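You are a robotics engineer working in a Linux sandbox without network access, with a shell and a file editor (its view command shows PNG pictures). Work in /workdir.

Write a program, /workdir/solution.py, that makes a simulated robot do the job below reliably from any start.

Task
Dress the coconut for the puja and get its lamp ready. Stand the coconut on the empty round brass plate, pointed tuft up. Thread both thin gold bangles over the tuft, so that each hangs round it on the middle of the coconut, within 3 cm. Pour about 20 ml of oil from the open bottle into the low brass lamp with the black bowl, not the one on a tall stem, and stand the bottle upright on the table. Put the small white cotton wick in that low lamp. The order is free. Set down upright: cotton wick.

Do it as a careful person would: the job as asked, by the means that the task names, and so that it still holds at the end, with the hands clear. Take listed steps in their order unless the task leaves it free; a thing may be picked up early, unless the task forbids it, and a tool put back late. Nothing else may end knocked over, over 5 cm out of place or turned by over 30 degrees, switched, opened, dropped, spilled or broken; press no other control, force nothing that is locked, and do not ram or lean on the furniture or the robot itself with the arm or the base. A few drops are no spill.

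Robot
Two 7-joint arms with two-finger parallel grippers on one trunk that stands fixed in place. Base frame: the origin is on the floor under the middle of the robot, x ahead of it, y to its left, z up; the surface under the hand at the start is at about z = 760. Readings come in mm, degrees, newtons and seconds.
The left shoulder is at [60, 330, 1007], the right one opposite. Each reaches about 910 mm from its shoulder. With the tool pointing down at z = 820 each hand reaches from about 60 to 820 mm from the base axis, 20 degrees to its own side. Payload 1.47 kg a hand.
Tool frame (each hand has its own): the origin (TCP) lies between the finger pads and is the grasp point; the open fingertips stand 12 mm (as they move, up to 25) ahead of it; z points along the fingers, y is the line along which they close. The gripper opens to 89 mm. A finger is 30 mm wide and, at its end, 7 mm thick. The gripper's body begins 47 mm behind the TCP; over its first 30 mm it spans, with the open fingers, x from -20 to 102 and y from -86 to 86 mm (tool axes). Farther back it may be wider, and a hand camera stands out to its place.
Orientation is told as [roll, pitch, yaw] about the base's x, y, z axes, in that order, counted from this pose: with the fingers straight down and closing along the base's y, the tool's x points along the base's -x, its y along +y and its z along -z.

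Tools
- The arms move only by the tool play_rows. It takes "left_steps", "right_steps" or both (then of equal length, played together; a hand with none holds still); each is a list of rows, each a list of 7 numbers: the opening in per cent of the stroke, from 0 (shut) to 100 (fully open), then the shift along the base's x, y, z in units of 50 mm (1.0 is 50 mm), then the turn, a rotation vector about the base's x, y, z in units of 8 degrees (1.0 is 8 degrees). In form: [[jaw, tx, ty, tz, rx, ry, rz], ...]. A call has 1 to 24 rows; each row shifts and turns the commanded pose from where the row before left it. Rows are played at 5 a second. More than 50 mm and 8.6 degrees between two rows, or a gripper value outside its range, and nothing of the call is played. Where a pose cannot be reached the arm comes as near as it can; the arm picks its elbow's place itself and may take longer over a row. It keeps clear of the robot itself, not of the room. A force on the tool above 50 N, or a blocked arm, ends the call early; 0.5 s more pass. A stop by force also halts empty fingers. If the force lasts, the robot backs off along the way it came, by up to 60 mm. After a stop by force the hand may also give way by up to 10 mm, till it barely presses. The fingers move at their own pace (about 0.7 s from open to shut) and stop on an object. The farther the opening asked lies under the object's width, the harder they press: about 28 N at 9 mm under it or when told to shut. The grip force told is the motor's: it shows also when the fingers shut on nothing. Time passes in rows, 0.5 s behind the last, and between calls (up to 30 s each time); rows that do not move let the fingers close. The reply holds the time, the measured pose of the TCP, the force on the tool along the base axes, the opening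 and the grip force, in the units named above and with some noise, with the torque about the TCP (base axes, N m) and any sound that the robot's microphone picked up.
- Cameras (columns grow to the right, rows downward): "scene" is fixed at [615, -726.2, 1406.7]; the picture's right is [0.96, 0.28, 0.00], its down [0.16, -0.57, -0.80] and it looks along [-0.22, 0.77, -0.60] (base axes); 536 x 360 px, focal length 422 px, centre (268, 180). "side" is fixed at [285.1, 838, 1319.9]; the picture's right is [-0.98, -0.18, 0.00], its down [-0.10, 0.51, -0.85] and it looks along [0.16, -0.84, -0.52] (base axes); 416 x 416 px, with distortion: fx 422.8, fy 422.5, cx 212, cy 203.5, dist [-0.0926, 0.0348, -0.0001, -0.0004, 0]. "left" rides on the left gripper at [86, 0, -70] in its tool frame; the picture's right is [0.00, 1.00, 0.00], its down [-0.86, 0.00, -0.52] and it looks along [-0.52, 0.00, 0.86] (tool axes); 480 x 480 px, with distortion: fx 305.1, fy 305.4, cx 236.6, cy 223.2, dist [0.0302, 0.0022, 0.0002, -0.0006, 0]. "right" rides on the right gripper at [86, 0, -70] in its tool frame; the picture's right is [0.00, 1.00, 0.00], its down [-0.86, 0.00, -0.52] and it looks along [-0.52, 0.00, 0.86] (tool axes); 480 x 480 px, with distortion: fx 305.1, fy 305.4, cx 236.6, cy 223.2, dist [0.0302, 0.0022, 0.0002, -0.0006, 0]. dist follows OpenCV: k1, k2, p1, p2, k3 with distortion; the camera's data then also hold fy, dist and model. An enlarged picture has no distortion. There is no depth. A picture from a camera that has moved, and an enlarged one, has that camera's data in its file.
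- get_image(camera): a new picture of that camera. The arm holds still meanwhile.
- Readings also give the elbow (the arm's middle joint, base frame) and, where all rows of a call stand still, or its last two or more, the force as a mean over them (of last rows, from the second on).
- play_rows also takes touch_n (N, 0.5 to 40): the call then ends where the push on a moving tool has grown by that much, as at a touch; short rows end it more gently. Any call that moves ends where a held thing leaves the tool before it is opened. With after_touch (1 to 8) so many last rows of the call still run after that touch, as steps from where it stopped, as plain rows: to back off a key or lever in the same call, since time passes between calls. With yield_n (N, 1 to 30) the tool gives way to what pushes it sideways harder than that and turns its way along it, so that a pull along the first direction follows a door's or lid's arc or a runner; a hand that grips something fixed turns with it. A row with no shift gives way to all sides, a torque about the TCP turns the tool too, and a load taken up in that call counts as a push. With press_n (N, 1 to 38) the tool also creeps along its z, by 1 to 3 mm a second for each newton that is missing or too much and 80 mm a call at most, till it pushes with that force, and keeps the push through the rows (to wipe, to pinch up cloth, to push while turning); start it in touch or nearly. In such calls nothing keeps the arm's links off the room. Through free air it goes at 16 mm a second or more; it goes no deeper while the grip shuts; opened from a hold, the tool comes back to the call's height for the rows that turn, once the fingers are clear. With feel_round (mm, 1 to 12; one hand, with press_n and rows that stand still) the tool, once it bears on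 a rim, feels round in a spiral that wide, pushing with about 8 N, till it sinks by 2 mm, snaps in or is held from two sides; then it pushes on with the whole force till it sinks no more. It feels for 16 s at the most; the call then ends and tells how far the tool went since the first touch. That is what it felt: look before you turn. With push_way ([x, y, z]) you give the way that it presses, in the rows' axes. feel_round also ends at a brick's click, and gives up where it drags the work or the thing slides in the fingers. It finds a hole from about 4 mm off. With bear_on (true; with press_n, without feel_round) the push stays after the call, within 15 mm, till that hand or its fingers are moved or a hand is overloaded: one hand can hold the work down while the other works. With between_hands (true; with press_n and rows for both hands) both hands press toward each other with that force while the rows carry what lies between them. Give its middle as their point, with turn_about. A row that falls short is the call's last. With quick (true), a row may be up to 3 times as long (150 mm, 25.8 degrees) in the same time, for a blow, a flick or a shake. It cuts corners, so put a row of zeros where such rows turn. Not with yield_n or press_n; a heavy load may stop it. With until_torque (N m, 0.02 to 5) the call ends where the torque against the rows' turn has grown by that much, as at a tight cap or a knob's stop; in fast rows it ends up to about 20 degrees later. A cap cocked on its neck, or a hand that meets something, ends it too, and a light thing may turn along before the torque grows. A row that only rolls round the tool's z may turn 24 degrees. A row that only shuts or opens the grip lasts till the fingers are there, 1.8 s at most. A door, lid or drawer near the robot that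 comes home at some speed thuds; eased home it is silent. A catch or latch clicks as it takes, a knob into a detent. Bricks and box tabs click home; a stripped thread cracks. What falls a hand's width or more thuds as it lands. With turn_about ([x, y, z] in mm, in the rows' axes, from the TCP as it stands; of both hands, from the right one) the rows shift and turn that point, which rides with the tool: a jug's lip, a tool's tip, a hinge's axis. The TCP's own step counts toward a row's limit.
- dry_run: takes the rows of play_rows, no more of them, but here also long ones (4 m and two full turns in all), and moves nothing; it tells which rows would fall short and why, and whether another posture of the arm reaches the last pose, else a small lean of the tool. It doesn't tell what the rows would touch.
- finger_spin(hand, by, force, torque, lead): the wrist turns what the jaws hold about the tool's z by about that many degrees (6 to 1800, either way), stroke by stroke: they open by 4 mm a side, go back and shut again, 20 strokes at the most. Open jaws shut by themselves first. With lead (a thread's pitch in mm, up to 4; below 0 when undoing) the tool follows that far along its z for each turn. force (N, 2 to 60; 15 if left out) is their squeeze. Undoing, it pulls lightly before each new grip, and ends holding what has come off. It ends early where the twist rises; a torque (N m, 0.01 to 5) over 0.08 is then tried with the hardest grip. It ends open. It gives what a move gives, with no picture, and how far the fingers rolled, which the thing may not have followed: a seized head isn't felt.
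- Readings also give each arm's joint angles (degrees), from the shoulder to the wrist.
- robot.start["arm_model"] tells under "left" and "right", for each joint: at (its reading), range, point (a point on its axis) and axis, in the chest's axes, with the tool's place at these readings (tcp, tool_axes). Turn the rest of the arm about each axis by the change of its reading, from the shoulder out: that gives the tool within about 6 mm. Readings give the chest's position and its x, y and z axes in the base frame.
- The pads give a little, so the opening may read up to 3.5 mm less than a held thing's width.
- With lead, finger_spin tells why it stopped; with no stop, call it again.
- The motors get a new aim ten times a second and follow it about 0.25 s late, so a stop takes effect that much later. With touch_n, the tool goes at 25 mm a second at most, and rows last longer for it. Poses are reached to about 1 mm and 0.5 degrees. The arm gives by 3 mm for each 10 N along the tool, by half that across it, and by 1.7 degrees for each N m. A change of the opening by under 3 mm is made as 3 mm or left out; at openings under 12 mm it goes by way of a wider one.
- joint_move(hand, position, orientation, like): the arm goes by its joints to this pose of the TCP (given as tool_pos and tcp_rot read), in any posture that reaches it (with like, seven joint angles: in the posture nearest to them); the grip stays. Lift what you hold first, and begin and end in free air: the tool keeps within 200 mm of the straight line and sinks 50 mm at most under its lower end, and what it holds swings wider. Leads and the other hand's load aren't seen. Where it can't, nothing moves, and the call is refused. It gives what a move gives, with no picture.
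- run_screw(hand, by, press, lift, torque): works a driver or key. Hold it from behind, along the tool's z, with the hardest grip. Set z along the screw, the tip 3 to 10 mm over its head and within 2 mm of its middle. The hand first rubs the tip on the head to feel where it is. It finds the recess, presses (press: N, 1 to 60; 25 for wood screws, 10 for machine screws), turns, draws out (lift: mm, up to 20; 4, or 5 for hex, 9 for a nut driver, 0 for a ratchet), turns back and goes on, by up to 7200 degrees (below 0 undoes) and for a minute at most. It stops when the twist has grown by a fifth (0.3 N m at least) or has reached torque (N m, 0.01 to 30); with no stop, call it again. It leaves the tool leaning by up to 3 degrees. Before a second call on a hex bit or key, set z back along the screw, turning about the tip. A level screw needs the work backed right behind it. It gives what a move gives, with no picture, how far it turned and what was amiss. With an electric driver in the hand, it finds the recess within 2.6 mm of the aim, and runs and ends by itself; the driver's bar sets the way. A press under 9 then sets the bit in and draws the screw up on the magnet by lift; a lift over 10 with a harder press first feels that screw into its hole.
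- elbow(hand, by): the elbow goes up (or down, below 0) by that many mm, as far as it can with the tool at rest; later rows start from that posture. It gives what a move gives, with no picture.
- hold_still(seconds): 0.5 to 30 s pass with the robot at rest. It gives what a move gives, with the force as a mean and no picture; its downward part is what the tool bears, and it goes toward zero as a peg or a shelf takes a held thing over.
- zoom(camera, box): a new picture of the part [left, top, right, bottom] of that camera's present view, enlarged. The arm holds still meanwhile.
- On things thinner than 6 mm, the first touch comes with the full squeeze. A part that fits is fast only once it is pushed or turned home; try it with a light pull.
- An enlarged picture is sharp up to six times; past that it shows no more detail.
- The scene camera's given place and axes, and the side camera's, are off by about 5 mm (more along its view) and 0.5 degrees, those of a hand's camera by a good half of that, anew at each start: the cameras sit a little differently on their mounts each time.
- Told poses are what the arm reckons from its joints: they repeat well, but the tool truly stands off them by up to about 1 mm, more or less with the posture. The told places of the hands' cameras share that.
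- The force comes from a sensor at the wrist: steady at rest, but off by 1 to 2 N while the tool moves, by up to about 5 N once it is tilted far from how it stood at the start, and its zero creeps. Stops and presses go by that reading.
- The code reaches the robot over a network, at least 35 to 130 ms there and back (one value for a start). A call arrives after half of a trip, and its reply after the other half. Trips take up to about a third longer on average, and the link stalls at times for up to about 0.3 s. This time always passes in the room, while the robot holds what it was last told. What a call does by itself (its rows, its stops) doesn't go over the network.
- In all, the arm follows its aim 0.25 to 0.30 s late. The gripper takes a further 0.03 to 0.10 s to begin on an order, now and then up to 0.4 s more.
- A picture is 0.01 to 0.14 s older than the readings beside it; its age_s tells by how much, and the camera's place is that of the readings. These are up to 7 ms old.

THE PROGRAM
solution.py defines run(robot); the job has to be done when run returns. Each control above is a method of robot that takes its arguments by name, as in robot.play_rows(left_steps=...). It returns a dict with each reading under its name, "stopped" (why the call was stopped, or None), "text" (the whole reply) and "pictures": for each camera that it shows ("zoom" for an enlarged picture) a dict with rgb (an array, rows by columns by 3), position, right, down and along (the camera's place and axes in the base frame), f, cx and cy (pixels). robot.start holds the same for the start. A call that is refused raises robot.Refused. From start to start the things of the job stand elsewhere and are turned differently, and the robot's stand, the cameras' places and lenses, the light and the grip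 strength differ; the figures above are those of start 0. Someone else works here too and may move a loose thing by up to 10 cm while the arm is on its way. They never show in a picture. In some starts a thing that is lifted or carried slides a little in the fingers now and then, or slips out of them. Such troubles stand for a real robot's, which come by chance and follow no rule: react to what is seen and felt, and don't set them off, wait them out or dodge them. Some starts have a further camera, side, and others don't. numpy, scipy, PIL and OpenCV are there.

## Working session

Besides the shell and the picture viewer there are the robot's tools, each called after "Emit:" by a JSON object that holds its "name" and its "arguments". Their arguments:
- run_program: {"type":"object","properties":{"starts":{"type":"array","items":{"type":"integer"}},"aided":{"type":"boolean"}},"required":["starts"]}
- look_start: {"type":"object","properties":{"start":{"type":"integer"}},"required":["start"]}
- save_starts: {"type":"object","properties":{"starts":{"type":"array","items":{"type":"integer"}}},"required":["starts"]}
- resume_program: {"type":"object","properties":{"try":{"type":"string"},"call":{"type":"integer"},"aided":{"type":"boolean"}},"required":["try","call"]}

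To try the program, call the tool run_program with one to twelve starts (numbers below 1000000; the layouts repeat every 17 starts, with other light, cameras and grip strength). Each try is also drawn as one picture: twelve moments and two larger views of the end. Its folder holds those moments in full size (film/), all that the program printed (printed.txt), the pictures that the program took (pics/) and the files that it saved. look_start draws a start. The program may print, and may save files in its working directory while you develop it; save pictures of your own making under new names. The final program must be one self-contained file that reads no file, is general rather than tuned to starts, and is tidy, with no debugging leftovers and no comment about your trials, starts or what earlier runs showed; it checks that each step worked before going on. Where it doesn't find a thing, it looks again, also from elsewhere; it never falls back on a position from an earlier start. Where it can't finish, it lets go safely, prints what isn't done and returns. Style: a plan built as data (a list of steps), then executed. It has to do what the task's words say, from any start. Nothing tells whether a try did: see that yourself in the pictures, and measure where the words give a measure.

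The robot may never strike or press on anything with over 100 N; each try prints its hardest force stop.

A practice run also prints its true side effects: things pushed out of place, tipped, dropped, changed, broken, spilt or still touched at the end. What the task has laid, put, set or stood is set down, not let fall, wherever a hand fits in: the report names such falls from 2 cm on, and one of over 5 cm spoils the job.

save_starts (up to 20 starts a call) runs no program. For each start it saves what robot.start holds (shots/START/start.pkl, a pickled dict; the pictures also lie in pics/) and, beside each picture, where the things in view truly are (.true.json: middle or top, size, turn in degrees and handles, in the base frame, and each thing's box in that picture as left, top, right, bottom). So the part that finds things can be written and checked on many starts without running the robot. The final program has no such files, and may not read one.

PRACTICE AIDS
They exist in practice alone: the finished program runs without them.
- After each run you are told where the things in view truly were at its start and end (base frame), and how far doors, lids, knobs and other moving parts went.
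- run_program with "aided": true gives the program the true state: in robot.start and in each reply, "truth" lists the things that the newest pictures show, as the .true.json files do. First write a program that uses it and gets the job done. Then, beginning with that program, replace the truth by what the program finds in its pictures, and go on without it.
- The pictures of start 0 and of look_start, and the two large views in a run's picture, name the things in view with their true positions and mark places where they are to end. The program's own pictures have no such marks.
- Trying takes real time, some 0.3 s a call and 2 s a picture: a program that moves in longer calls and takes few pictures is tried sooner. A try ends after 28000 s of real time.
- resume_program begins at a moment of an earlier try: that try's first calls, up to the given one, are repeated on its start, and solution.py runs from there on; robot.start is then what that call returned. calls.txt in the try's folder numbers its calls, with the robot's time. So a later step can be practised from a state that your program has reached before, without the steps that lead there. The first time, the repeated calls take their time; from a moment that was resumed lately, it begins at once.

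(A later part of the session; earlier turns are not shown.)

```bash
cd /workdir && cat src/f_job.py src/g_run.py
```

```text
# ---------------------------------------------------------------- the job

# Places to see the table from, as (x, y to the hand's own side, z, tilt); the hands rest at the first.
LOOKOUTS = [(400, 280, 1250, 37), (520, 480, 1180, 28), (520, 150, 1180, 28), (400, 330, 1110, 28)]

BOTTLE_TILT, BOTTLE_GRIP, BOTTLE_TOP, BOTTLE_MOUTH = 65, 72, 148, 12.6
BOTTLE_HELD = 44                              # a narrower grip has slid up to the bottle's neck
BOTTLE_BRINK = 82                             # tipped so far, it does not pour yet
CRADLE_TILT, CRADLE_HEIGHT, CRADLE_OVER = 52, 45, 160
CRADLE_CORNER = np.array([15.0, 0.0, 12.0])   # between the upper corners of the open fingertips
CRADLE_WIDE, CRADLE_NEAR, CRADLE_FORCE = 56, 33, 10
CRADLE_POSTURE = [0, 20, 0, 110, 60, 65, -125]   # joint angles with the elbow and the wrist high
CENTRED = 18                                  # so near the plate's middle the coconut is well placed
PLATE_FLOOR, LAMP_FLOOR = 4, 22
WICK_GRIP = 37                                # the tool's height over the foot of the wick it holds
HOOK_CORNER = np.array([15.0, 0.0, 25.0])     # the corner of the shut fingertips on the camera's side
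BANGLE_SEAT, OVER_TUFT = 114, 174             # the heights at which a bangle rests, and passes over the tuft

# Carried things as balls (x, y, z, radius) in the tool frame.
LOADS = {"wick": [(0, 0, WICK_GRIP - 8, 9)], "bangle": [(*32 * way(turn)[:2], 16, 4) for turn in range(0, 360, 20)]}

HELD_BOTTLE = MARKS["bottle"]._replace(off=[(5, 11.5), (16.5, 21)])
HUNG_BANGLE = Mark(BANGLE_SEAT + 2, "brass", (31.5, 34.5), "brass", [(18, 25)], 0.55)
OILED_WICK = Mark(5, "grey", (0, 7), "grey", [(10.5, 14)], 0.35)


class Job:
    def __init__(self, robot):
        self.body = Body(robot)
        self.scene = Scene()
        self.chance = np.random.default_rng(0)
        self.setbacks = 0      # of the step in hand
        self.oiled = False

    def ranked(self, options, cost):
        """The options, cheapest first; after a setback, others that are nearly as good get their turn."""
        return sorted(options, key=lambda option: cost(option) + 2 * self.setbacks * self.chance.random())

    # ------------------------------------------------ looking

    def withdraw(self, lookout=LOOKOUTS[0]):
        x, y, z, tilt = lookout
        self.body.travel({hand: Pose.placing(CAMERA, np.array([x, hand.side * y, z]), 0, tilt)
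                          for hand in self.body.hands})
        for hand in self.body.hands:
            if hand.opening < STROKE:
                self.body.grip(hand, STROKE)

    def survey(self, *needed):
        """Look over the table, from further places until the needed things are seen."""
        views = []
        for lookout in LOOKOUTS:
            self.withdraw(lookout)
            views += [self.body.look(hand) for hand in self.body.hands]
            missing = set(needed) - self.scene.survey(views)
            if not missing:
                break
        if len(views) > 2:
            self.withdraw()
        ensure(not missing, f"could not find the {' and the '.join(sorted(missing))}")

    def confirm(self, view, kind, slack, mark=None):
        """The exact place of a thing that should still be about where it was last seen."""
        known, slack = self.scene[kind], slack + 1.5 * self.setbacks
        found = view.find(mark or MARKS[kind], known, slack + 4, sizes=NEAR_SIZES)
        dbg('confirm', kind, known.round(1), found[:1])
        ensure(found and apart(found[0].at, known) < slack, f"the {kind} is not where it was")
        self.scene.note(kind, found[0].at)
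        return found[0].at

    def from_above(self, hand, spot):
        """An enlarged view from straight over a place on the table."""
        self.body.travel({hand: Pose.placing(CAMERA, above(spot, TABLE + 345), hand.facing(spot), 22)})
        return self.body.look_closely(hand, spot + 40 * UP, 145)

    def inspect(self, hand, kind):
        return self.confirm(self.from_above(hand, self.scene[kind]), kind, 40)

    def roomiest(self, hand, at, opening, but):
        """The pose, fingers down, that leaves a hand the most room at a point."""
        def cost(pose):
            return (self.scene.crowding([pose, pose.shifted(50 * UP)], opening, but)
                    + abs(pose.heading - hand.facing(at)) / 60)
        best = self.ranked([Pose(at, hand.facing(at) + turn, 0) for turn in range(-150, 151, 10)], cost)[0]
        dbg('roomiest', hand.name, best, round(cost(best), 1))
        return best

    def close_in(self, hand, kind, pose):
        """Come down over a small thing with the fingers open, looking at it on the way."""
        self.body.travel({hand: pose.at_height(HIGH)})
        place = self.confirm(self.body.look_closely(hand, self.scene[kind], 75), kind, 15)
        self.body.move({hand: pose._replace(at=above(place, TABLE + 75))}, speed=25)
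        return self.confirm(self.body.look_closely(hand, place, 60), kind, 8)

    def carry_low(self, hand, goal, kind):
        """Bring a small thing over a goal, no higher than the things on the way require."""
        for z in np.arange(max(hand.pose.at[2], goal.at[2]) + 15, HIGH + 25, 10):
            path = [hand.pose.toward(goal, share).at_height(z) for share in np.linspace(0, 1, 30)]
            if self.scene.crowding(path, hand.read("width"), [kind], LOADS[kind]) < 2:
                break
        dbg('carry at', z)
        self.body.move({hand: hand.pose.at_height(hand.pose.at[2] + 12)}, speed=6)
        self.body.move({hand: path[0]}, speed=20)
        self.body.move({hand: path[-1]}, speed=30)

    # ------------------------------------------------ the oil

    def pour_oil(self, ml):
        self.survey("bottle", "lamp")
        body, hand = self.body, self.body.nearest(self.scene["lamp"])
        if not self.oiled:
            watcher = body.other(hand)
            bottle, lamp = self.inspect(hand, "bottle"), self.inspect(hand, "lamp")
            grasp, heading = self.plan_pour(hand, bottle, lamp)
            body.travel({hand: self.before(grasp).at_height(HIGH), watcher: Gauge.stand(watcher, lamp)})
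            gauge = Gauge(body, watcher, lamp)
            try:
                held_lip = self.take_bottle(hand, grasp)
                self.empty_into_lamp(hand, gauge, grasp, heading, held_lip, ml)
            finally:
                self.stand_bottle(hand, grasp)
        self.inspect(hand, "bottle")

    def see_bottle(self):
        self.survey("bottle")

    @staticmethod
    def before(grasp, share=1.0):
        return grasp.shifted(share * (40 * UP - 85 * way(grasp.heading)))

    @staticmethod
    def lip_in_hand(grasp, foot):
        """The pouring edge of an upright bottle that stands at `foot`, in the tool frame."""
        return grasp.axes.T @ (foot + BOTTLE_TOP * UP + BOTTLE_MOUTH * way(grasp.heading) - grasp.at)

    @staticmethod
    def tipped(lip, lamp, heading, angle):
        """The pose that tips the bottle by an angle, its lip as low over the lamp as its body allows."""
        back = np.interp(angle, [0, 30, 60], [60, 30, 8])
        height = np.interp(angle, [0, 30, 60, 75, 90, 105], [208, 165, 112, 85, 68, 64])
        return Pose.placing(lip, lamp - back * way(heading) + height * UP, heading, BOTTLE_TILT - angle)

    def plan_pour(self, hand, bottle, lamp):
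        """The grasp and the heading to pour along; both come from the side, where the wrist turns freely."""
        turns = [-hand.side * turn for turn in range(45, 121, 15)]
        grasps = [Pose(bottle + BOTTLE_GRIP * UP - 5 * way(heading), heading, BOTTLE_TILT)
                  for heading in hand.facing(bottle) + np.array(turns)]
        lip = self.lip_in_hand(grasps[0], bottle)
        pours = [[self.tipped(lip, lamp, hand.facing(lamp) + turn, angle) for angle in (0, 30, 60, 80, 100)]
                 for turn in turns]

        def cost(poses, spot, but):
            return (3 * self.scene.crowding(poses, STROKE, but) + max(strain(hand, pose) for pose in poses)
                    + abs(abs(poses[0].heading - hand.facing(spot)) - 60) / 10)

        options = [(cost([grasp, self.before(grasp)], bottle, ["bottle"]), grasp) for grasp in grasps]
        ways = [(cost(poses, lamp, ["bottle", "lamp"]), poses) for poses in pours]
        pairs = [(a + b, grasp, poses) for a, grasp in options for b, poses in ways]
        for total, grasp, poses in self.ranked(pairs, lambda pair: pair[0])[:12]:
            dbg('pour plan', round(total, 1), grasp, poses[0].heading)
            before = self.before(grasp)
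            if self.body.reaches({hand: [before.at_height(HIGH), before, grasp, grasp.shifted(60 * UP), *poses]}):
                return grasp, poses[0].heading
        raise Setback("found no way to hold the bottle over the lamp")

    def take_bottle(self, hand, grasp):
        """Grip and lift the bottle; returns a function that looks where its lip now is in the tool frame."""
        body = self.body
        body.move({hand: self.before(grasp)}, speed=25)
        for share in (0.6, 0.0):
            self.confirm(body.look(hand), "bottle", 14)
            body.move({hand: self.before(grasp, share)}, speed=10, touch_n=5)
        self.confirm(body.look(hand), "bottle", 12)
        ensure(BOTTLE_HELD < body.grip(hand, 0) < 54, "the fingers did not close on the bottle")
        camera, foot = body.look(hand).camera, grasp.at + 5 * way(grasp.heading) - BOTTLE_GRIP * UP

        def foot_by_collar():
            """Where the bottle would stand if the hand, with its camera, were back at the grasp."""
            view = body.look(hand)
            view.camera = camera
            found = [seen for slid in range(-10, 31, 2) for seen in view.find(HELD_BOTTLE, foot - slid * UP, 16)[:1]]
            ensure(found and hand.read("width") > BOTTLE_HELD, "the bottle has slid down in the fingers")
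            best = max(found, key=lambda seen: seen.score)
            dbg('in hand', round(best.score, 2), (best.at - foot).round(1))
            return best.at

        error = foot_by_collar() - foot
        body.move({hand: grasp.shifted(12 * UP)}, speed=6)
        return lambda: self.lip_in_hand(grasp, foot_by_collar() - error)

    def empty_into_lamp(self, hand, gauge, grasp, heading, held_lip, ml):
        body, lamp = self.body, self.scene["lamp"]
        body.move({hand: grasp.shifted(60 * UP)}, speed=15)
        body.move({hand: self.tipped(held_lip(), lamp, heading, 0)}, speed=25, spin=6)
        lip, angle = held_lip(), 0.0

        def tip(to, spin):
            nonlocal angle
            count = max(1, math.ceil(abs(to - angle) / spin))
            path = [self.tipped(lip, lamp, heading, angle + (to - angle) * share) for share in eased(count)]
            try:
                body.follow({hand: path})
            finally:
                angle = BOTTLE_TILT - hand.pose.tilt
            ensure(hand.read("width") > BOTTLE_HELD, "the bottle has slid down in the fingers")

        try:
            for stage in (25, 50):
                tip(stage, 3.5)
                lip = held_lip()
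            brink = BOTTLE_BRINK
            for _ in range(4):
                poured = gauge.read()
                dbg('poured', poured, brink)
                if poured > ml - 2.5:
                    self.oiled = True
                    return
                tip(brink, 2)
                flow, clock = 0.0, body.readings["t"]
                while poured + 0.9 * flow < ml and angle < 104:
                    tip(angle + (np.clip(0.2 * (1.4 - flow), -0.3, 0.25) if poured else 0.5), 2)
                    level = max(poured, gauge.read())
                    flow = 0.35 * flow + 0.65 * (level - poured) / (body.readings["t"] - clock)
                    poured, clock = level, body.readings["t"]
                    dbg('pour', clock, round(angle, 2), round(poured, 1), round(flow, 2))
                brink = angle - 2
                tip(angle - 12, 6)
                body.forces(2.0)
            raise Setback("the bottle gives too little oil")
        finally:
            tip(0, 3.5)

    def stand_bottle(self, hand, grasp):
        """Put the bottle, if it is held, back where it stood, down to a touch, and back away."""
        body = self.body
        if hand.opening < STROKE and hand.read("width") > 15:
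            if apart(hand.pose.at, grasp.at) > 10:
                over = grasp.shifted((60 if hand.read("width") > BOTTLE_HELD else 125) * UP)
                with suppress(Setback):
                    body.move({hand: hand.pose.at_height(max(over.at[2], hand.pose.at[2]))}, speed=15)
                    body.move({hand: over}, speed=25, spin=6)
            with suppress(Setback):
                body.feel_down(hand, hand.pose.at[2] - grasp.at[2] + 6, speed=2.5)
        body.grip(hand, STROKE)
        body.move({hand: self.before(hand.pose)}, speed=15)

    # ------------------------------------------------ the coconut

    @staticmethod
    def half_cradle(foot, heading, radius):
        """An open hand at a coconut that stands at `foot`, its fingertips at a radius from the coconut's axis."""
        return Pose.placing(CRADLE_CORNER, foot + CRADLE_HEIGHT * UP - radius * way(heading), heading, CRADLE_TILT)

    def cradle(self, foot, axis, radius):
        return {hand: self.half_cradle(foot, axis - 90 - 90 * hand.side, radius) for hand in self.body.hands}

    def plan_cradle(self, start, end):
        """The line along which the hands hold the coconut between them; None if they do not both reach it."""
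        def stands(axis):
            return [self.cradle(start + CRADLE_OVER * UP, axis, CRADLE_WIDE), self.cradle(start, axis, CRADLE_WIDE),
                    self.cradle(start, axis, 24), self.cradle(end, axis, 24), self.cradle(end, axis, CRADLE_WIDE),
                    self.cradle(end + CRADLE_OVER * UP, axis, CRADLE_WIDE)]

        def paths(axis):
            return {hand: [stand[hand] for stand in stands(axis)] for hand in self.body.hands}

        def cost(axis):
            return abs(axis - 90) / 10 + sum(2 * self.scene.crowding(path, STROKE, ["coconut", "plate"])
                                             + max(strain(hand, pose) for pose in path) / 3
                                             for hand, path in paths(axis).items())

        dbg('cradle', [(axis, round(cost(axis), 1)) for axis in range(50, 131, 10)])
        return next((axis for axis in self.ranked(range(50, 131, 5), cost)[:6] if self.body.reaches(paths(axis))), None)

    def sink_beside_coconut(self, stands):
        """Bring the hands from over the coconut down beside its tuft, seeing at each stage that it is still there."""
        body = self.body
        body.travel({hand: pose.shifted(CRADLE_OVER * UP) for hand, pose in stands.items()})
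        for height in (CRADLE_OVER - 15, CRADLE_OVER - 30, CRADLE_OVER - 45):
            known = self.scene["coconut"]
            ensure(any(body.look(hand).find(MARKS["coconut"]._replace(least=0.25), known, 22, 1.0, NEAR_SIZES)
< truncated lines 282-300 >
...UP
        body.move({hand: self.half_cradle(foot, heading, CRADLE_WIDE)}, speed=10, touch_n=5)
        try:
            body.move({hand: self.half_cradle(foot, heading, 24 - far)}, speed=4, touch_n=15)
        finally:
            self.let_go_of_coconut([hand])

    def let_go_of_coconut(self, hands):
        """Back away; sliding down a little frees the fingers, between which the coconut may be wedged."""
        for back, rise, speed in ((6, 0, 3), (4, -6, 2), (28, 6, 6)):
            self.body.move({hand: hand.pose.shifted(rise * UP - back * way(hand.pose.heading)) for hand in hands},
                           speed=speed)
        self.body.move({hand: hand.pose.at_height(HIGH) for hand in hands}, speed=25)

    def upright_coconut(self, view):
        """Where the coconut stands: seen from above, its fibres must run out from its axis like spokes."""
        coconut = self.confirm(view, "coconut", 35)
        radius = np.arange(17, 27, 0.5)
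        spokes = np.array([way(turn) for turn in range(360)])
        height = np.interp(radius, [12, 30], [140, 114])
        husk = view.sample(view.green, coconut + radius[:, None, None] * spokes + height[:, None, None] * UP)
        across, along = (np.median(np.abs(np.diff(husk, axis=axis))) for axis in (1, 0))
        dbg('spokes', across / along)
        ensure(across > 1.3 * along, "the coconut is not upright")
        return coconut

    def coconut_and_plate(self):
        self.survey("coconut", "plate")
        hand = self.body.nearest(self.scene["coconut"])
        plate = self.inspect(hand, "plate")
        return self.upright_coconut(self.from_above(hand, self.scene["coconut"])), plate

    def stand_coconut(self):
        body = self.body
        coconut, plate = self.coconut_and_plate()
        if apart(coconut, plate) < CENTRED:
            return
        self.withdraw()
        for hand in body.hands:
            body.unfold(hand, Pose(np.array([480.0, 200 * hand.side, 1080]), -90 * hand.side, CRADLE_TILT),
                        CRADLE_POSTURE)
        axis = self.plan_cradle(coconut, plate + PLATE_FLOOR * UP)
        if axis is None:
            self.nudge_coconut(coconut, plate)
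            raise Setback("only one hand reached the coconut, and has slid it nearer")
        self.sink_beside_coconut(self.cradle(coconut, axis, CRADLE_WIDE))
        coconut = np.mean([self.confirm(body.look(hand), "coconut", slack)   # each hand sees it a little too far off
                           for hand, slack in zip(body.hands, (24, 36))], axis=0)
        foot = coconut + (PLATE_FLOOR * UP if apart(coconut, plate) < 60 else 0)
        body.move(self.cradle(foot, axis, CRADLE_WIDE), speed=10, touch_n=5)
        try:
            self.carry_coconut(foot, axis)
        finally:
            self.let_go_of_coconut(body.hands)
        ensure(apart(*self.coconut_and_plate()) < CENTRED, "the coconut is not on the middle of the plate")

    def carry_coconut(self, foot, axis):
        """Take the coconut between the open hands, carry it low to the plate and let the plate take its weight."""
        body, radius = self.body, CRADLE_NEAR
        empty = body.forces(0.5)

        def bearing_on_hands():
            """The squeeze between the hands and the weight that they carry."""
            pushes = {hand: hand.read("wrist_force") - empty[hand] for hand in body.hands}
            dbg('cradle', radius, [(hand.read('tool_pos'), p.round(1)) for hand, p in pushes.items()])
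            return (sum(hand.side * push @ way(axis) for hand, push in pushes.items()) / 2,
                    -sum(push[2] for push in pushes.values()))

        body.move(self.cradle(foot, axis, radius), speed=6)
        while bearing_on_hands()[0] < CRADLE_FORCE:
            radius -= 1.5
            ensure(radius > 12, "the hands did not close on the coconut")
            body.move(self.cradle(foot, axis, radius), speed=2)
        lift, resting = 36, foot
        try:
            body.move(self.cradle(foot + lift * UP, axis, radius), speed=7)
            ensure(bearing_on_hands()[1] > 3, "the coconut did not lift")
            for _ in range(3):
                plate = self.scene["plate"]
                body.move(self.cradle(plate + lift * UP, axis, radius), speed=18)
                ensure(bearing_on_hands()[1] > 3, "the coconut slipped from the hands")
                if self.plate_under_hands():
                    resting = self.scene["plate"] + PLATE_FLOOR * UP
                    break
            ensure(resting is not foot, "lost sight of the plate")
        finally:
            height = 16
            body.move(self.cradle(above(resting, foot[2] + lift), axis, radius), speed=18)
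            body.move(self.cradle(resting + height * UP, axis, radius), speed=6)
            while bearing_on_hands()[1] > 0.8 and height > -12:
                height -= 2
                body.move(self.cradle(resting + height * UP, axis, radius), speed=2)

    def plate_under_hands(self):
        """Whether the plate, mostly hidden by the coconut, is still in its place; if not, notes where it is."""
        known = self.scene["plate"]
        found = [seen for hand in self.body.hands
                 for seen in self.body.look(hand).find(MARKS["plate"]._replace(least=0.1), known, 115, 1.0)[:1]]
        dbg('plate under', known, found)
        if not found:
            return False
        seen = max(found, key=lambda seen: seen.score)
        if apart(seen.at, known) < 12:
            return True
        self.scene.note("plate", seen.at)
        return False

    # ------------------------------------------------ the bangles

    def take_bangle(self, hand):
        """Grip the bangle across its width, with the fingertips on the table."""
        body = self.body
        pose = self.roomiest(hand, above(self.scene["bangle"], TABLE + fingertips(STROKE)), STROKE, ["bangle"])
        bangle = self.close_in(hand, "bangle", pose)
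        body.move({hand: pose._replace(at=above(bangle, pose.at[2] + 16))}, speed=15)
        ensure(body.feel_down(hand, 24) and hand.pose.at[2] < pose.at[2] + 7, "the fingers did not reach the table")
        dbg('table', hand.pose.at)
        # The fingertips advance as they close; the hand gives way so that they just brush the table.
        for rise, opening in ((4, 78), (1.5, 0)):
            body.play({hand: [hand.pose.shifted(rise * UP)]})
            body.grip(hand, opening)

    def hang_bangle(self, hand, coconut):
        """Bring the held bangle over the tuft and lower it to a touch; if that fails, lay it back."""
        body, pick = self.body, hand.pose

        def held():
            return 62 < hand.read("width") < 72

        ensure(held(), "the fingers did not close on the bangle")
        ring = fingertips(hand.read("width"))
        over = min((Pose.placing(ring * UP, coconut + (OVER_TUFT + 0.6 * tilt) * UP, hand.facing(coconut), tilt)
                    for tilt in (0, 8, 16)), key=lambda pose: strain(hand, pose) + 2 * pose.tilt)
        beside = above(self.scene.bare_spot([hand], coconut, pick.at), pick.at[2])
        try:
            if apart(beside, pick.at) > 30:   # raised over bare table, a bangle that slips is easy to take up again
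                self.carry_low(hand, Pose(beside, over.heading, 0), "bangle")
            body.move({hand: hand.pose.at_height(over.at[2])}, speed=35)
            body.move({hand: over})
            self.confirm(body.look(hand), "coconut", 22, MARKS["coconut"]._replace(least=0.2))
            ensure(held(), "the bangle slipped from the fingers")
            body.move({hand: hand.pose.shifted((BANGLE_SEAT + 20 - OVER_TUFT) * UP)}, speed=20)
            ensure(body.feel_down(hand, 36 + 0.6 * over.tilt, force=2), "the bangle did not meet the coconut")
            dbg('seat', hand.pose.at)
        except Setback:
            if held():
                body.travel({hand: pick.shifted(25 * UP)})
                body.feel_down(hand, 28)
            if apart(hand.pose.at, over.at) > 10:   # one that slips right over the tuft may well hang there
                raise

    def clear_plate(self):
        """Draw a bangle that has fallen on the plate's rim outward, toward the table."""
        body = self.body
        view = self.from_above(body.nearest(self.scene["plate"]), self.scene["plate"])
        plate = self.confirm(view, "plate", 40)
        stray = view.leaning_bangle(plate)
        if not stray:
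            return
        outward, radius = stray
        hand = min(body.hands, key=lambda hand: abs(near_heading(outward - hand.facing(plate), 0)))
        heading = near_heading(outward, hand.facing(plate))
        if radius < BALANCE:   # partly under the coconut: hook it with the shut fingertips, just over the rim
            opening, start = 0, Pose.placing(HOOK_CORNER, plate + (radius + 22) * way(outward) + 19.5 * UP, heading, -20)
        else:                  # grip it across its width, just outside the rim
            opening, start = STROKE, Pose(plate + max(radius, 103) * way(outward) + 24 * UP, heading, 0)
        end = start.shifted(42 * way(outward))
        dbg('hook', hand.name, stray, start, self.scene.crowding([start, end], opening, ["plate", "bangle"]))
        body.grip(hand, opening)
        body.travel({hand: start.shifted(25 * UP)})
        body.move({hand: start}, speed=6, touch_n=3)
        body.grip(hand, 0)
        body.play({hand: [start.toward(end, share) for share in eased(14)]}, touch_n=3)
        body.grip(hand, opening)

    def thread_bangle(self, count):
        """Hang one more bangle round the tuft, which makes `count` of them."""
        self.survey("coconut", "plate")
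        if all(apart(bangle, self.scene["plate"]) < 122 for bangle in self.scene.things["bangle"]):
            self.clear_plate()
            self.survey("coconut", "bangle")
        hand = self.body.nearest(self.scene["bangle"])
        coconut = self.upright_coconut(self.from_above(hand, self.scene["coconut"]))
        try:
            self.take_bangle(hand)
            self.hang_bangle(hand, coconut)
        finally:
            self.body.grip(hand, STROKE)
        view = self.from_above(hand, coconut)
        hung = view.find(HUNG_BANGLE, coconut, 10, sizes=NEAR_SIZES)
        dbg('hung', hung)
        ensure(hung and not view.leaning_bangle(self.scene["plate"]), "the bangle is not round the tuft")
        self.survey("coconut")
        ensure(len(self.scene.things["bangle"]) <= BANGLES - count, "the bangle has fallen back on the table")

    # ------------------------------------------------ the wick

    def wick_in_lamp(self, hand):
        """Whether the wick is in the lamp; seen from above, it must show no stem beside its bulb."""
        self.body.travel({hand: Pose.placing(CAMERA, self.scene["lamp"] + 320 * UP, hand.facing(self.scene["lamp"]), 22)})
        floor = self.scene["lamp"] + LAMP_FLOOR * UP
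        view = self.body.look_closely(hand, floor, 55)
        found = view.find(OILED_WICK, floor, 22)
        if found:
            grid = level_grid(found[0].at + 8 * UP, 20, 0.5)
            radius = np.linalg.norm(grid - grid[40, 40], axis=-1)
            cotton = binary_erosion(view.sample(view.colours["grey"], grid) > 0.5, iterations=3)
            stem = cotton[(radius > 11) & (radius < 18)].sum() * 0.25
            dbg('wick', found[0], 'stem', stem)
            ensure(stem < 5, "the wick lies in the lamp")
        return bool(found)

    def carry_wick(self, hand, foot, onto=None):
        """Take the wick by its stem and stand it at `foot`, which is on the thing `onto` or on the table."""
        body = self.body
        body.grip(hand, 32)
        pick = self.roomiest(hand, self.scene["wick"] + WICK_GRIP * UP, 32, ["wick"])
        pick = pick._replace(at=self.close_in(hand, "wick", pick) + WICK_GRIP * UP)
        body.move({hand: pick}, speed=8, touch_n=4)
        width = body.grip(hand, 0)
        dbg('wick width', width)
        goal = self.roomiest(hand, foot + WICK_GRIP * UP, 20, ["wick", onto])
        try:
            ensure(1.0 < width < 7, "the fingers did not close on the wick")
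            self.carry_low(hand, goal, "wick")
            if onto:
                place = self.confirm(body.look(hand), onto, 16, MARKS[onto]._replace(least=0.2))
                goal = goal._replace(at=above(place, goal.at[2]))
            ensure(hand.read("width") > 1.0, "the wick slipped from the fingers")
        except Setback:
            goal = pick
            if hand.read("width") > 1.0:
                self.carry_low(hand, goal, "wick")
            raise
        finally:
            if hand.read("width") > 1.0:
                body.move({hand: goal.shifted(12 * UP)}, speed=12)
                touched = body.feel_down(hand, 16, speed=1, force=1.5)
                dbg('wick down', touched, hand.pose.at, goal.at)
            body.grip(hand, 20)
            body.move({hand: hand.pose.shifted(30 * UP)}, speed=8)

    def place_wick(self):
        self.survey("lamp")
        if not self.scene.things["wick"]:
            if self.wick_in_lamp(self.body.nearest(self.scene["lamp"])):
                return
            self.survey("wick", "lamp")
        hand = self.body.nearest(self.scene["lamp"])
        if apart(hand.shoulder, self.scene["wick"]) > 650:
            spot = self.scene.bare_spot(self.body.hands, self.scene["wick"], self.scene["lamp"])
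            self.carry_wick(self.body.other(hand), spot)
            self.survey("wick", "lamp")
        lamp = self.inspect(hand, "lamp")
        self.carry_wick(hand, lamp + LAMP_FLOOR * UP, "lamp")
        ensure(self.wick_in_lamp(hand), "the wick is not in the lamp")


# ---------------------------------------------------------------- the plan

Step = namedtuple("Step", "name action arguments tries")
PLAN = [
    Step("pour the oil and stand the bottle back", Job.pour_oil, {"ml": 20.0}, 5),
    Step("stand the coconut on the plate", Job.stand_coconut, {}, 8),
    Step("thread the first bangle", Job.thread_bangle, {"count": 1}, 6),
    Step("thread the second bangle", Job.thread_bangle, {"count": 2}, 6),
    Step("stand the wick in the lamp", Job.place_wick, {}, 8),
    Step("see that the coconut is still on the plate", Job.stand_coconut, {}, 3),
    Step("see that the bottle still stands", Job.see_bottle, {}, 1),
    Step("take the hands clear", Job.withdraw, {}, 3),
]


def execute(robot, job, step):
    """Tries a step until it goes through; returns whether it did."""
    for job.setbacks in range(step.tries):
        try:
            step.action(job, **step.arguments)
            return True
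        except (Setback, robot.Refused) as trouble:
            print(f"{step.name}: {trouble}")
            dbg('SETBACK', step.name, trouble)
    return False


def run(robot):
    robot = dbg_start(robot)  # dbg
    job = Job(robot)
    undone = [step.name for step in PLAN if not execute(robot, job, step)]
    print("Not done: " + "; ".join(undone) if undone else "All steps are done.")
```

```bash
cd /workdir && cat src/a_head.py src/b_see.py src/c_move.py
```

```text
"""Dress the coconut for the puja and get its lamp ready.

Lengths are in mm, angles in degrees and forces in N, all in the base frame.
The things are found with the two hand cameras; PLAN, at the end, lists the steps.
"""
import math
from collections import namedtuple
from contextlib import suppress

import cv2
import numpy as np
from scipy.ndimage import binary_erosion, binary_fill_holes
from scipy.spatial.transform import Rotation

TABLE = 760.0
UP = np.array([0.0, 0.0, 1.0])


class Setback(Exception):
    """A step did not go as planned; it is begun anew from a fresh look."""


def ensure(condition, trouble):
    if not condition:
        raise Setback(trouble)


def way(heading):
    """The level unit vector of a heading."""
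    return np.array([math.cos(math.radians(heading)), math.sin(math.radians(heading)), 0.0])


def bearing(start, end):
    return math.degrees(math.atan2(end[1] - start[1], end[0] - start[0]))


def near_heading(heading, other):
    """The same heading, told within half a turn of another."""
    return heading + 360 * round((other - heading) / 360)


def apart(a, b):
    """The distance of two points as seen from above."""
    return math.hypot(a[0] - b[0], a[1] - b[1])


def above(spot, z):
    return np.array([spot[0], spot[1], z], float)


def ramp(value, zero, one):
    return np.clip((value - zero) / (one - zero), 0.0, 1.0)


# ---------------------------------------------------------------- seeing

# A thing is known by a level circle, at a height over its foot: a colour fills the
# ring `on` (inner and outer radius), and the colour `foil` is absent from the rings `off`.
Mark = namedtuple("Mark", "height colour on foil off least")
MARKS = {
    "plate": Mark(18, "brass", (79, 89.5), "brass", [(89.5, 99)], 0.45),
    "coconut": Mark(50, "husk", (35, 54), "husk", [(56, 70)], 0.35),
    "lamp": Mark(43, "dish", (33.5, 39), "dish", [(39.5, 47)], 0.42),
    "bottle": Mark(133, "red", (12.6, 15.6), "red", [(4, 9.5), (18.5, 23)], 0.3),
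    "bangle": Mark(2.5, "gold", (32, 35), "gold", [(23, 28), (39, 44)], 0.3),
    "wick": Mark(5, "white", (0, 7.5), "solid", [(11, 17)], 0.55),
}
BALANCE = 81   # a bangle on the plate's rim leans outward if its middle is farther than this from the plate's
Sighting = namedtuple("Sighting", "score at")
NEAR_SIZES = (0.91, 0.94, 0.97, 1.0, 1.03, 1.06)   # from close by, the play in a camera's mount changes sizes


def ring_kernel(radii, step):
    size = math.ceil(radii[1] / step) + 1
    radius = np.hypot(*np.mgrid[-size:size + 1, -size:size + 1]) * step
    kernel = ramp(radius, radii[1] + step / 2, radii[1] - step / 2)
    if radii[0] > 0:
        kernel *= ramp(radius, radii[0] - step / 2, radii[0] + step / 2)
    return (kernel / kernel.sum()).astype(np.float32)


def level_grid(centre, reach, step):
    """Points round a centre at its height, with rows along x and columns along y."""
    counts = np.ceil(np.broadcast_to(reach, 2) / step).astype(int)
    x, y = np.mgrid[-counts[0]:counts[0] + 1, -counts[1]:counts[1] + 1] * step
    return centre + np.stack([x, y, np.zeros_like(x)], -1)


class View:
    """A picture, sorted into colours by ratios that do not depend on the exposure."""

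    def __init__(self, picture):
        self.camera = {key: np.asarray(value, float) for key, value in picture.items()
                       if key in ("position", "right", "down", "along", "f", "fy", "cx", "cy", "dist")
                       and value is not None}
        rgb = cv2.GaussianBlur(np.asarray(picture["rgb"], np.float32), (0, 0), 0.6)
        red, green, blue = cv2.split(np.log(rgb + 4))
        self.green = green
        yellow, pale = green - (red + blue) / 2, blue - red
        woody = (np.abs(yellow) < 0.05) & (pale < -0.3)
        grey = ramp(pale, -0.52, -0.38) * ramp(green - np.median(green), 0.65, 0.5)
        yellow += 0.01
        pale -= np.percentile(pale[woody], 40) if woody.mean() > 0.15 else -0.65
        warm, cloth = ramp(pale, 0.45, 0.28), ramp(pale, 1.1, 1.3)
        wood = ramp(np.abs(yellow), 0.08, 0.05) * warm
        brass = ramp(yellow, 0.1, 0.2) * warm
        husk = ramp(yellow, 0.025, 0.065) * ramp(yellow, 0.22, 0.17) * ramp(pale, 0.25, 0.1)
        pool = binary_erosion(binary_fill_holes(brass > 0.5)) * (1 - husk)
        self.colours = {
            "wood": wood,
            "flat": np.maximum(wood, cloth),
            "solid": 1 - np.maximum(wood, cloth),
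            "brass": brass,
            "dish": np.maximum(brass, pool),
            "glint": brass * ramp(cv2.morphologyEx(green, cv2.MORPH_TOPHAT, np.ones((13, 13))), 0.2, 0.5),
            "gold": ramp(yellow, 0.02, 0.14) * warm,
            "husk": husk,
            "red": ramp(yellow, -0.02, -0.16) * warm,
            "grey": grey,
            "white": (1 - warm) * ramp(pale, 1.0, 0.85) * ramp(green, 4.0, 4.4),
        }

    def sample(self, layer, points):
        """The values of a layer of the picture at a 2-D array of points in the room."""
        camera = self.camera
        rays = points - camera["position"]
        depth = np.maximum(rays @ camera["along"], 1.0)
        x, y = np.clip(rays @ camera["right"] / depth, -2, 2), np.clip(rays @ camera["down"] / depth, -2, 2)
        k1, k2, p1, p2, k3 = camera.get("dist", np.zeros(5))
        r2 = x * x + y * y
        gain = 1 + r2 * (k1 + r2 * (k2 + r2 * k3))
        u = camera["cx"] + camera["f"] * (x * gain + 2 * p1 * x * y + p2 * (r2 + 2 * x * x))
        v = camera["cy"] + camera.get("fy", camera["f"]) * (y * gain + 2 * p2 * x * y + p1 * (r2 + 2 * y * y))
        return cv2.remap(layer.astype(np.float32), u.astype(np.float32), v.astype(np.float32), cv2.INTER_LINEAR)

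    def find(self, mark, near, reach, step=0.5, sizes=(1.0,)):
        """Where things with this mark stand on the level of `near`, within reach of it; best first."""
        rim = mark.off[-1][1] * max(sizes) + 2 * step
        grid = level_grid(near + mark.height * UP, np.add(reach, rim), step)
        colour, foil = (self.sample(self.colours[name], grid) for name in (mark.colour, mark.foil))

        def fit(size):
            on, *off = (ring_kernel(size * np.array(radii), step) for radii in (mark.on, *mark.off))
            return cv2.filter2D(colour, -1, on) - 1.5 * np.max([cv2.filter2D(foil, -1, ring) for ring in off], axis=0)

        score = np.max([fit(size) for size in sizes], axis=0)
        inner = (slice(int(rim / step), -int(rim / step)),) * 2
        score, grid = score[inner], grid[inner]
        found = []
        while score.max() > mark.least and len(found) < 6:
            peak = np.unravel_index(score.argmax(), score.shape)
            found.append(Sighting(float(score[peak]), above(grid[peak], near[2])))
            score[np.linalg.norm(grid - grid[peak], axis=-1) < rim] = 0
        return found



    def leaning_bangle(self, plate):
        """Heading and distance, from the plate's middle, of a bangle that leans on its rim; None if none does."""
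        radius, turn = np.meshgrid(np.arange(54.0, 125, 2), np.radians(np.arange(-75, 76, 5)), indexing="ij")
        lean = np.interp(radius, [BALANCE - 1, BALANCE + 1, 124], [0.26, -0.44, -0.26])

        def outer_arc(outward, size):
            along = size * np.cos(turn)
            local = np.dstack([radius + along * np.cos(lean), size * np.sin(turn),
                               np.interp(radius, [92, 124], [15, 10]) + along * np.sin(lean)])
            return self.sample(self.colours["glint"], plate + local @ [way(outward), way(outward + 90), UP]).mean(axis=1)

        score = np.array([outer_arc(outward, 32.5) - np.maximum(outer_arc(outward, 26), outer_arc(outward, 39))
                          for outward in range(360)])
        outward, row = np.unravel_index(score.argmax(), score.shape)
        dbg('stray', round(float(score.max()), 2), outward, radius[row, 0])
        return (float(outward), float(radius[row, 0])) if score.max() > 0.35 else None

# ---------------------------------------------------------------- moving

CAMERA = np.array([86.0, 0.0, -70.0])   # a hand's camera, in its tool frame
CAMERA_LEAN = 31                        # the tilt at which that camera looks straight down
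STROKE = 89.0                           # the widest opening
HIGH = TABLE + 205                      # a tool at this height passes over all the things
ELBOW_ROOM = 380                        # how far to the side an idle hand keeps from a working one
SHOULDERS = {"left": np.array([60.0, 330.0, 1007.0]), "right": np.array([60.0, -330.0, 1007.0])}


class Pose(namedtuple("Pose", "at heading tilt")):
    """A tool with its camera toward `heading` and its fingers raised that way by `tilt` from straight down."""

    @classmethod
    def placing(cls, local, at, heading, tilt):
        """The pose that puts a point of the tool at a place."""
        return cls(at - cls(at, heading, tilt).axes @ local, heading, tilt)

    @property
    def axes(self):
        cos, sin = math.cos(math.radians(self.tilt)), math.sin(math.radians(self.tilt))
        x, z = cos * way(self.heading) + sin * UP, sin * way(self.heading) - cos * UP
        return np.column_stack([x, way(self.heading - 90), z])

    def shifted(self, shift):
        return self._replace(at=self.at + shift)

    def at_height(self, z):
        return self._replace(at=above(self.at, z))

    def toward(self, other, share):
        return Pose(*(a + (b - a) * share for a, b in zip(self, other)))


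def fingertips(opening):
    """How far the fingertips stand ahead of the tool's centre."""
    return float(np.interp(opening, [27, 49, 62, 71, 80, 89], [25, 23.1, 20.5, 18.6, 15.6, 12]))


def eased(count):
    """Shares of a way that starts and ends gently."""
    return (1 - np.cos(np.linspace(0, math.pi, count + 1)[1:])) / 2


class Hand:
    """One arm: its readings and the pose that it was last sent to."""

    def __init__(self, name, readings):
        self.name, self.readings = name, readings
        self.shoulder = SHOULDERS[name]
        self.side = 1 if name == "left" else -1
        self.opening = STROKE
        self.take_stand()

    def read(self, what):
        return np.asarray(self.readings[f"{self.name}_{what}"], float)

    def facing(self, spot):
        return bearing(self.shoulder, spot)

    def misses(self, pose):
        return np.linalg.norm(self.read("tool_pos") - pose.at)

    def take_stand(self):
        """Go on from where the tool is; the last joint tells how far round it has wound."""
        at = self.read("tool_pos")
        self.axes = Rotation.from_euler("xyz", self.read("tcp_rot"), degrees=True).as_matrix() * [-1, 1, -1]
        heading = bearing((0, 0), self.axes[:, 1]) + 90
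        tilt = math.degrees(math.atan2(self.axes[:, 2] @ way(heading), -self.axes[2, 2]))
        wound = self.facing(at) + self.side * self.read("joint angles")[6]
        self.pose = Pose(at, near_heading(heading, wound), tilt)

    def rows(self, path):
        rows, at, axes = [], self.pose.at, self.axes
        for pose in path:
            turn = Rotation.from_matrix(pose.axes @ axes.T).as_rotvec(degrees=True)
            rows.append([100 * self.opening / STROKE, *((pose.at - at) / 50).tolist(), *(turn / 8).tolist()])
            at, axes = pose.at, pose.axes
        return rows


class Body:
    """The robot's controls, in terms of poses."""

    def __init__(self, robot):
        self.robot = robot
        self.readings = dict(robot.start)
        self.hands = [Hand(name, self.readings) for name in ("left", "right")]

    def other(self, hand):
        return self.hands[hand is self.hands[0]]

    def nearest(self, spot):
        return min(self.hands, key=lambda hand: apart(hand.shoulder, spot))

    def play(self, paths, **options):
        """Take hands along paths of equal length; returns why that ended early, if it did."""
        for first in range(0, len(next(iter(paths.values()))), 24):
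            parts = {hand: path[first:first + 24] for hand, path in paths.items()}
            reply = self.robot.play_rows(**{f"{hand.name}_steps": hand.rows(part) for hand, part in parts.items()},
                                         **options)
            self.readings.update(reply)
            stopped = reply["stopped"]
            if "out of reach" in reply["text"] and any(hand.misses(part[-1]) > 6 for hand, part in parts.items()):
                stopped = stopped or "a pose is out of reach"
            for hand, part in parts.items():
                hand.pose, hand.axes = part[-1], part[-1].axes
                if stopped:
                    hand.take_stand()
            if stopped:
                return stopped
        return None

    def follow(self, paths, **options):
        stopped = self.play(paths, **options)
        ensure(not stopped, stopped)

    def move(self, goals, speed=45, spin=7.5, **options):
        """Take hands straight to their goals, by at most `speed` mm and `spin` degrees a row."""
        span = max(max(np.linalg.norm(goal.at - hand.pose.at) / speed,
                       math.hypot(goal.heading - hand.pose.heading, goal.tilt - hand.pose.tilt) / spin)
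                   for hand, goal in goals.items())
        shares = eased(max(1, math.ceil(span * math.pi / 2)))
        self.follow({hand: [hand.pose.toward(goal, share) for share in shares] for hand, goal in goals.items()},
                    **options)

    def travel(self, goals, **options):
        """Like move, but up and over all the things; an idle hand makes way."""
        if len(goals) == 1:
            (hand, goal), = goals.items()
            idle = self.other(hand)
            lacking = ELBOW_ROOM - idle.side * (idle.pose.at[1] - goal.at[1])
            if lacking > 0:
                goals = {hand: goal, idle: idle.pose.shifted(lacking * way(90 * idle.side))}
        low = {hand: hand.pose.at_height(HIGH) for hand in goals if hand.pose.at[2] < HIGH - 1}
        if low:
            self.move(low, speed=30)
        self.move({hand: goal.at_height(max(HIGH, goal.at[2])) for hand, goal in goals.items()}, **options)
        for hand in goals:
            if hand.misses(hand.pose) > 2.5:
                hand.take_stand()
        if any(np.linalg.norm(goal.at - hand.pose.at) > 1 for hand, goal in goals.items()):
            self.move(goals, speed=25)

    def unfold(self, hand, pose, posture):
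        """Go by the joints to a pose high in the air, so that the arm is in a known posture."""
        turn = Rotation.from_matrix(pose.axes * [-1, 1, -1]).as_euler("xyz", degrees=True)
        with suppress(self.robot.Refused):
            self.readings.update(self.robot.joint_move(hand=hand.name, position=pose.at.tolist(),
                                                       orientation=turn.tolist(), like=posture))
            hand.take_stand()
            dbg('unfolded', hand.name, hand.pose, hand.read('joint angles'), self.readings['t'], self.readings['stopped'])

    def feel_down(self, hand, depth, speed=1.5, force=2.5):
        """Lower a hand by up to `depth`; returns whether it touched something on the way."""
        start, count = hand.pose, max(1, math.ceil(depth / speed))
        path = [start.shifted(-UP * depth * (row + 1) / count) for row in range(count)]
        stopped = self.play({hand: path}, touch_n=force)
        ensure(not stopped or "as much as was asked" in stopped, stopped)
        return bool(stopped)

    def grip(self, hand, opening):
        """Set the fingers; returns the opening that they come to."""
        hand.opening = opening
        self.play({hand: [hand.pose]})
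        return float(hand.read("width"))

    def forces(self, seconds):
        """The mean force on each tool while the robot stands still."""
        self.readings.update(self.robot.hold_still(seconds=seconds))
        return {hand: hand.read("mean force") for hand in self.hands}

    def reaches(self, paths):
        reply = self.robot.dry_run(**{f"{hand.name}_steps": hand.rows(path) for hand, path in paths.items()})
        dbg('dry', {k: v for k, v in reply.items() if 'short' in k})
        return not any("would fall short" in key for key in reply)

    def look(self, hand):
        return View(self.robot.get_image(camera=hand.name)["pictures"][hand.name])

    def look_closely(self, hand, spot, radius):
        """An enlarged view of what lies round a point."""
        x, y, z = hand.pose.axes.T @ (spot - hand.pose.at) - CAMERA
        cos, sin = math.cos(math.radians(CAMERA_LEAN)), math.sin(math.radians(CAMERA_LEAN))
        down, depth = -cos * x - sin * z, cos * z - sin * x
        picture = self.robot.start["pictures"][hand.name]
        size = min(np.shape(picture["rgb"])[:2])
        half = min(picture["f"] * radius / depth, size / 2 - 1)
        u, v = np.clip([picture["cx"] + picture["f"] * y / depth, picture["cy"] + picture["f"] * down / depth],
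                       half, size - half)
        box = [float(edge) for edge in (u - half, v - half, u + half, v + half)]
        return View(self.robot.zoom(camera=hand.name, box=box)["pictures"]["zoom"])
```

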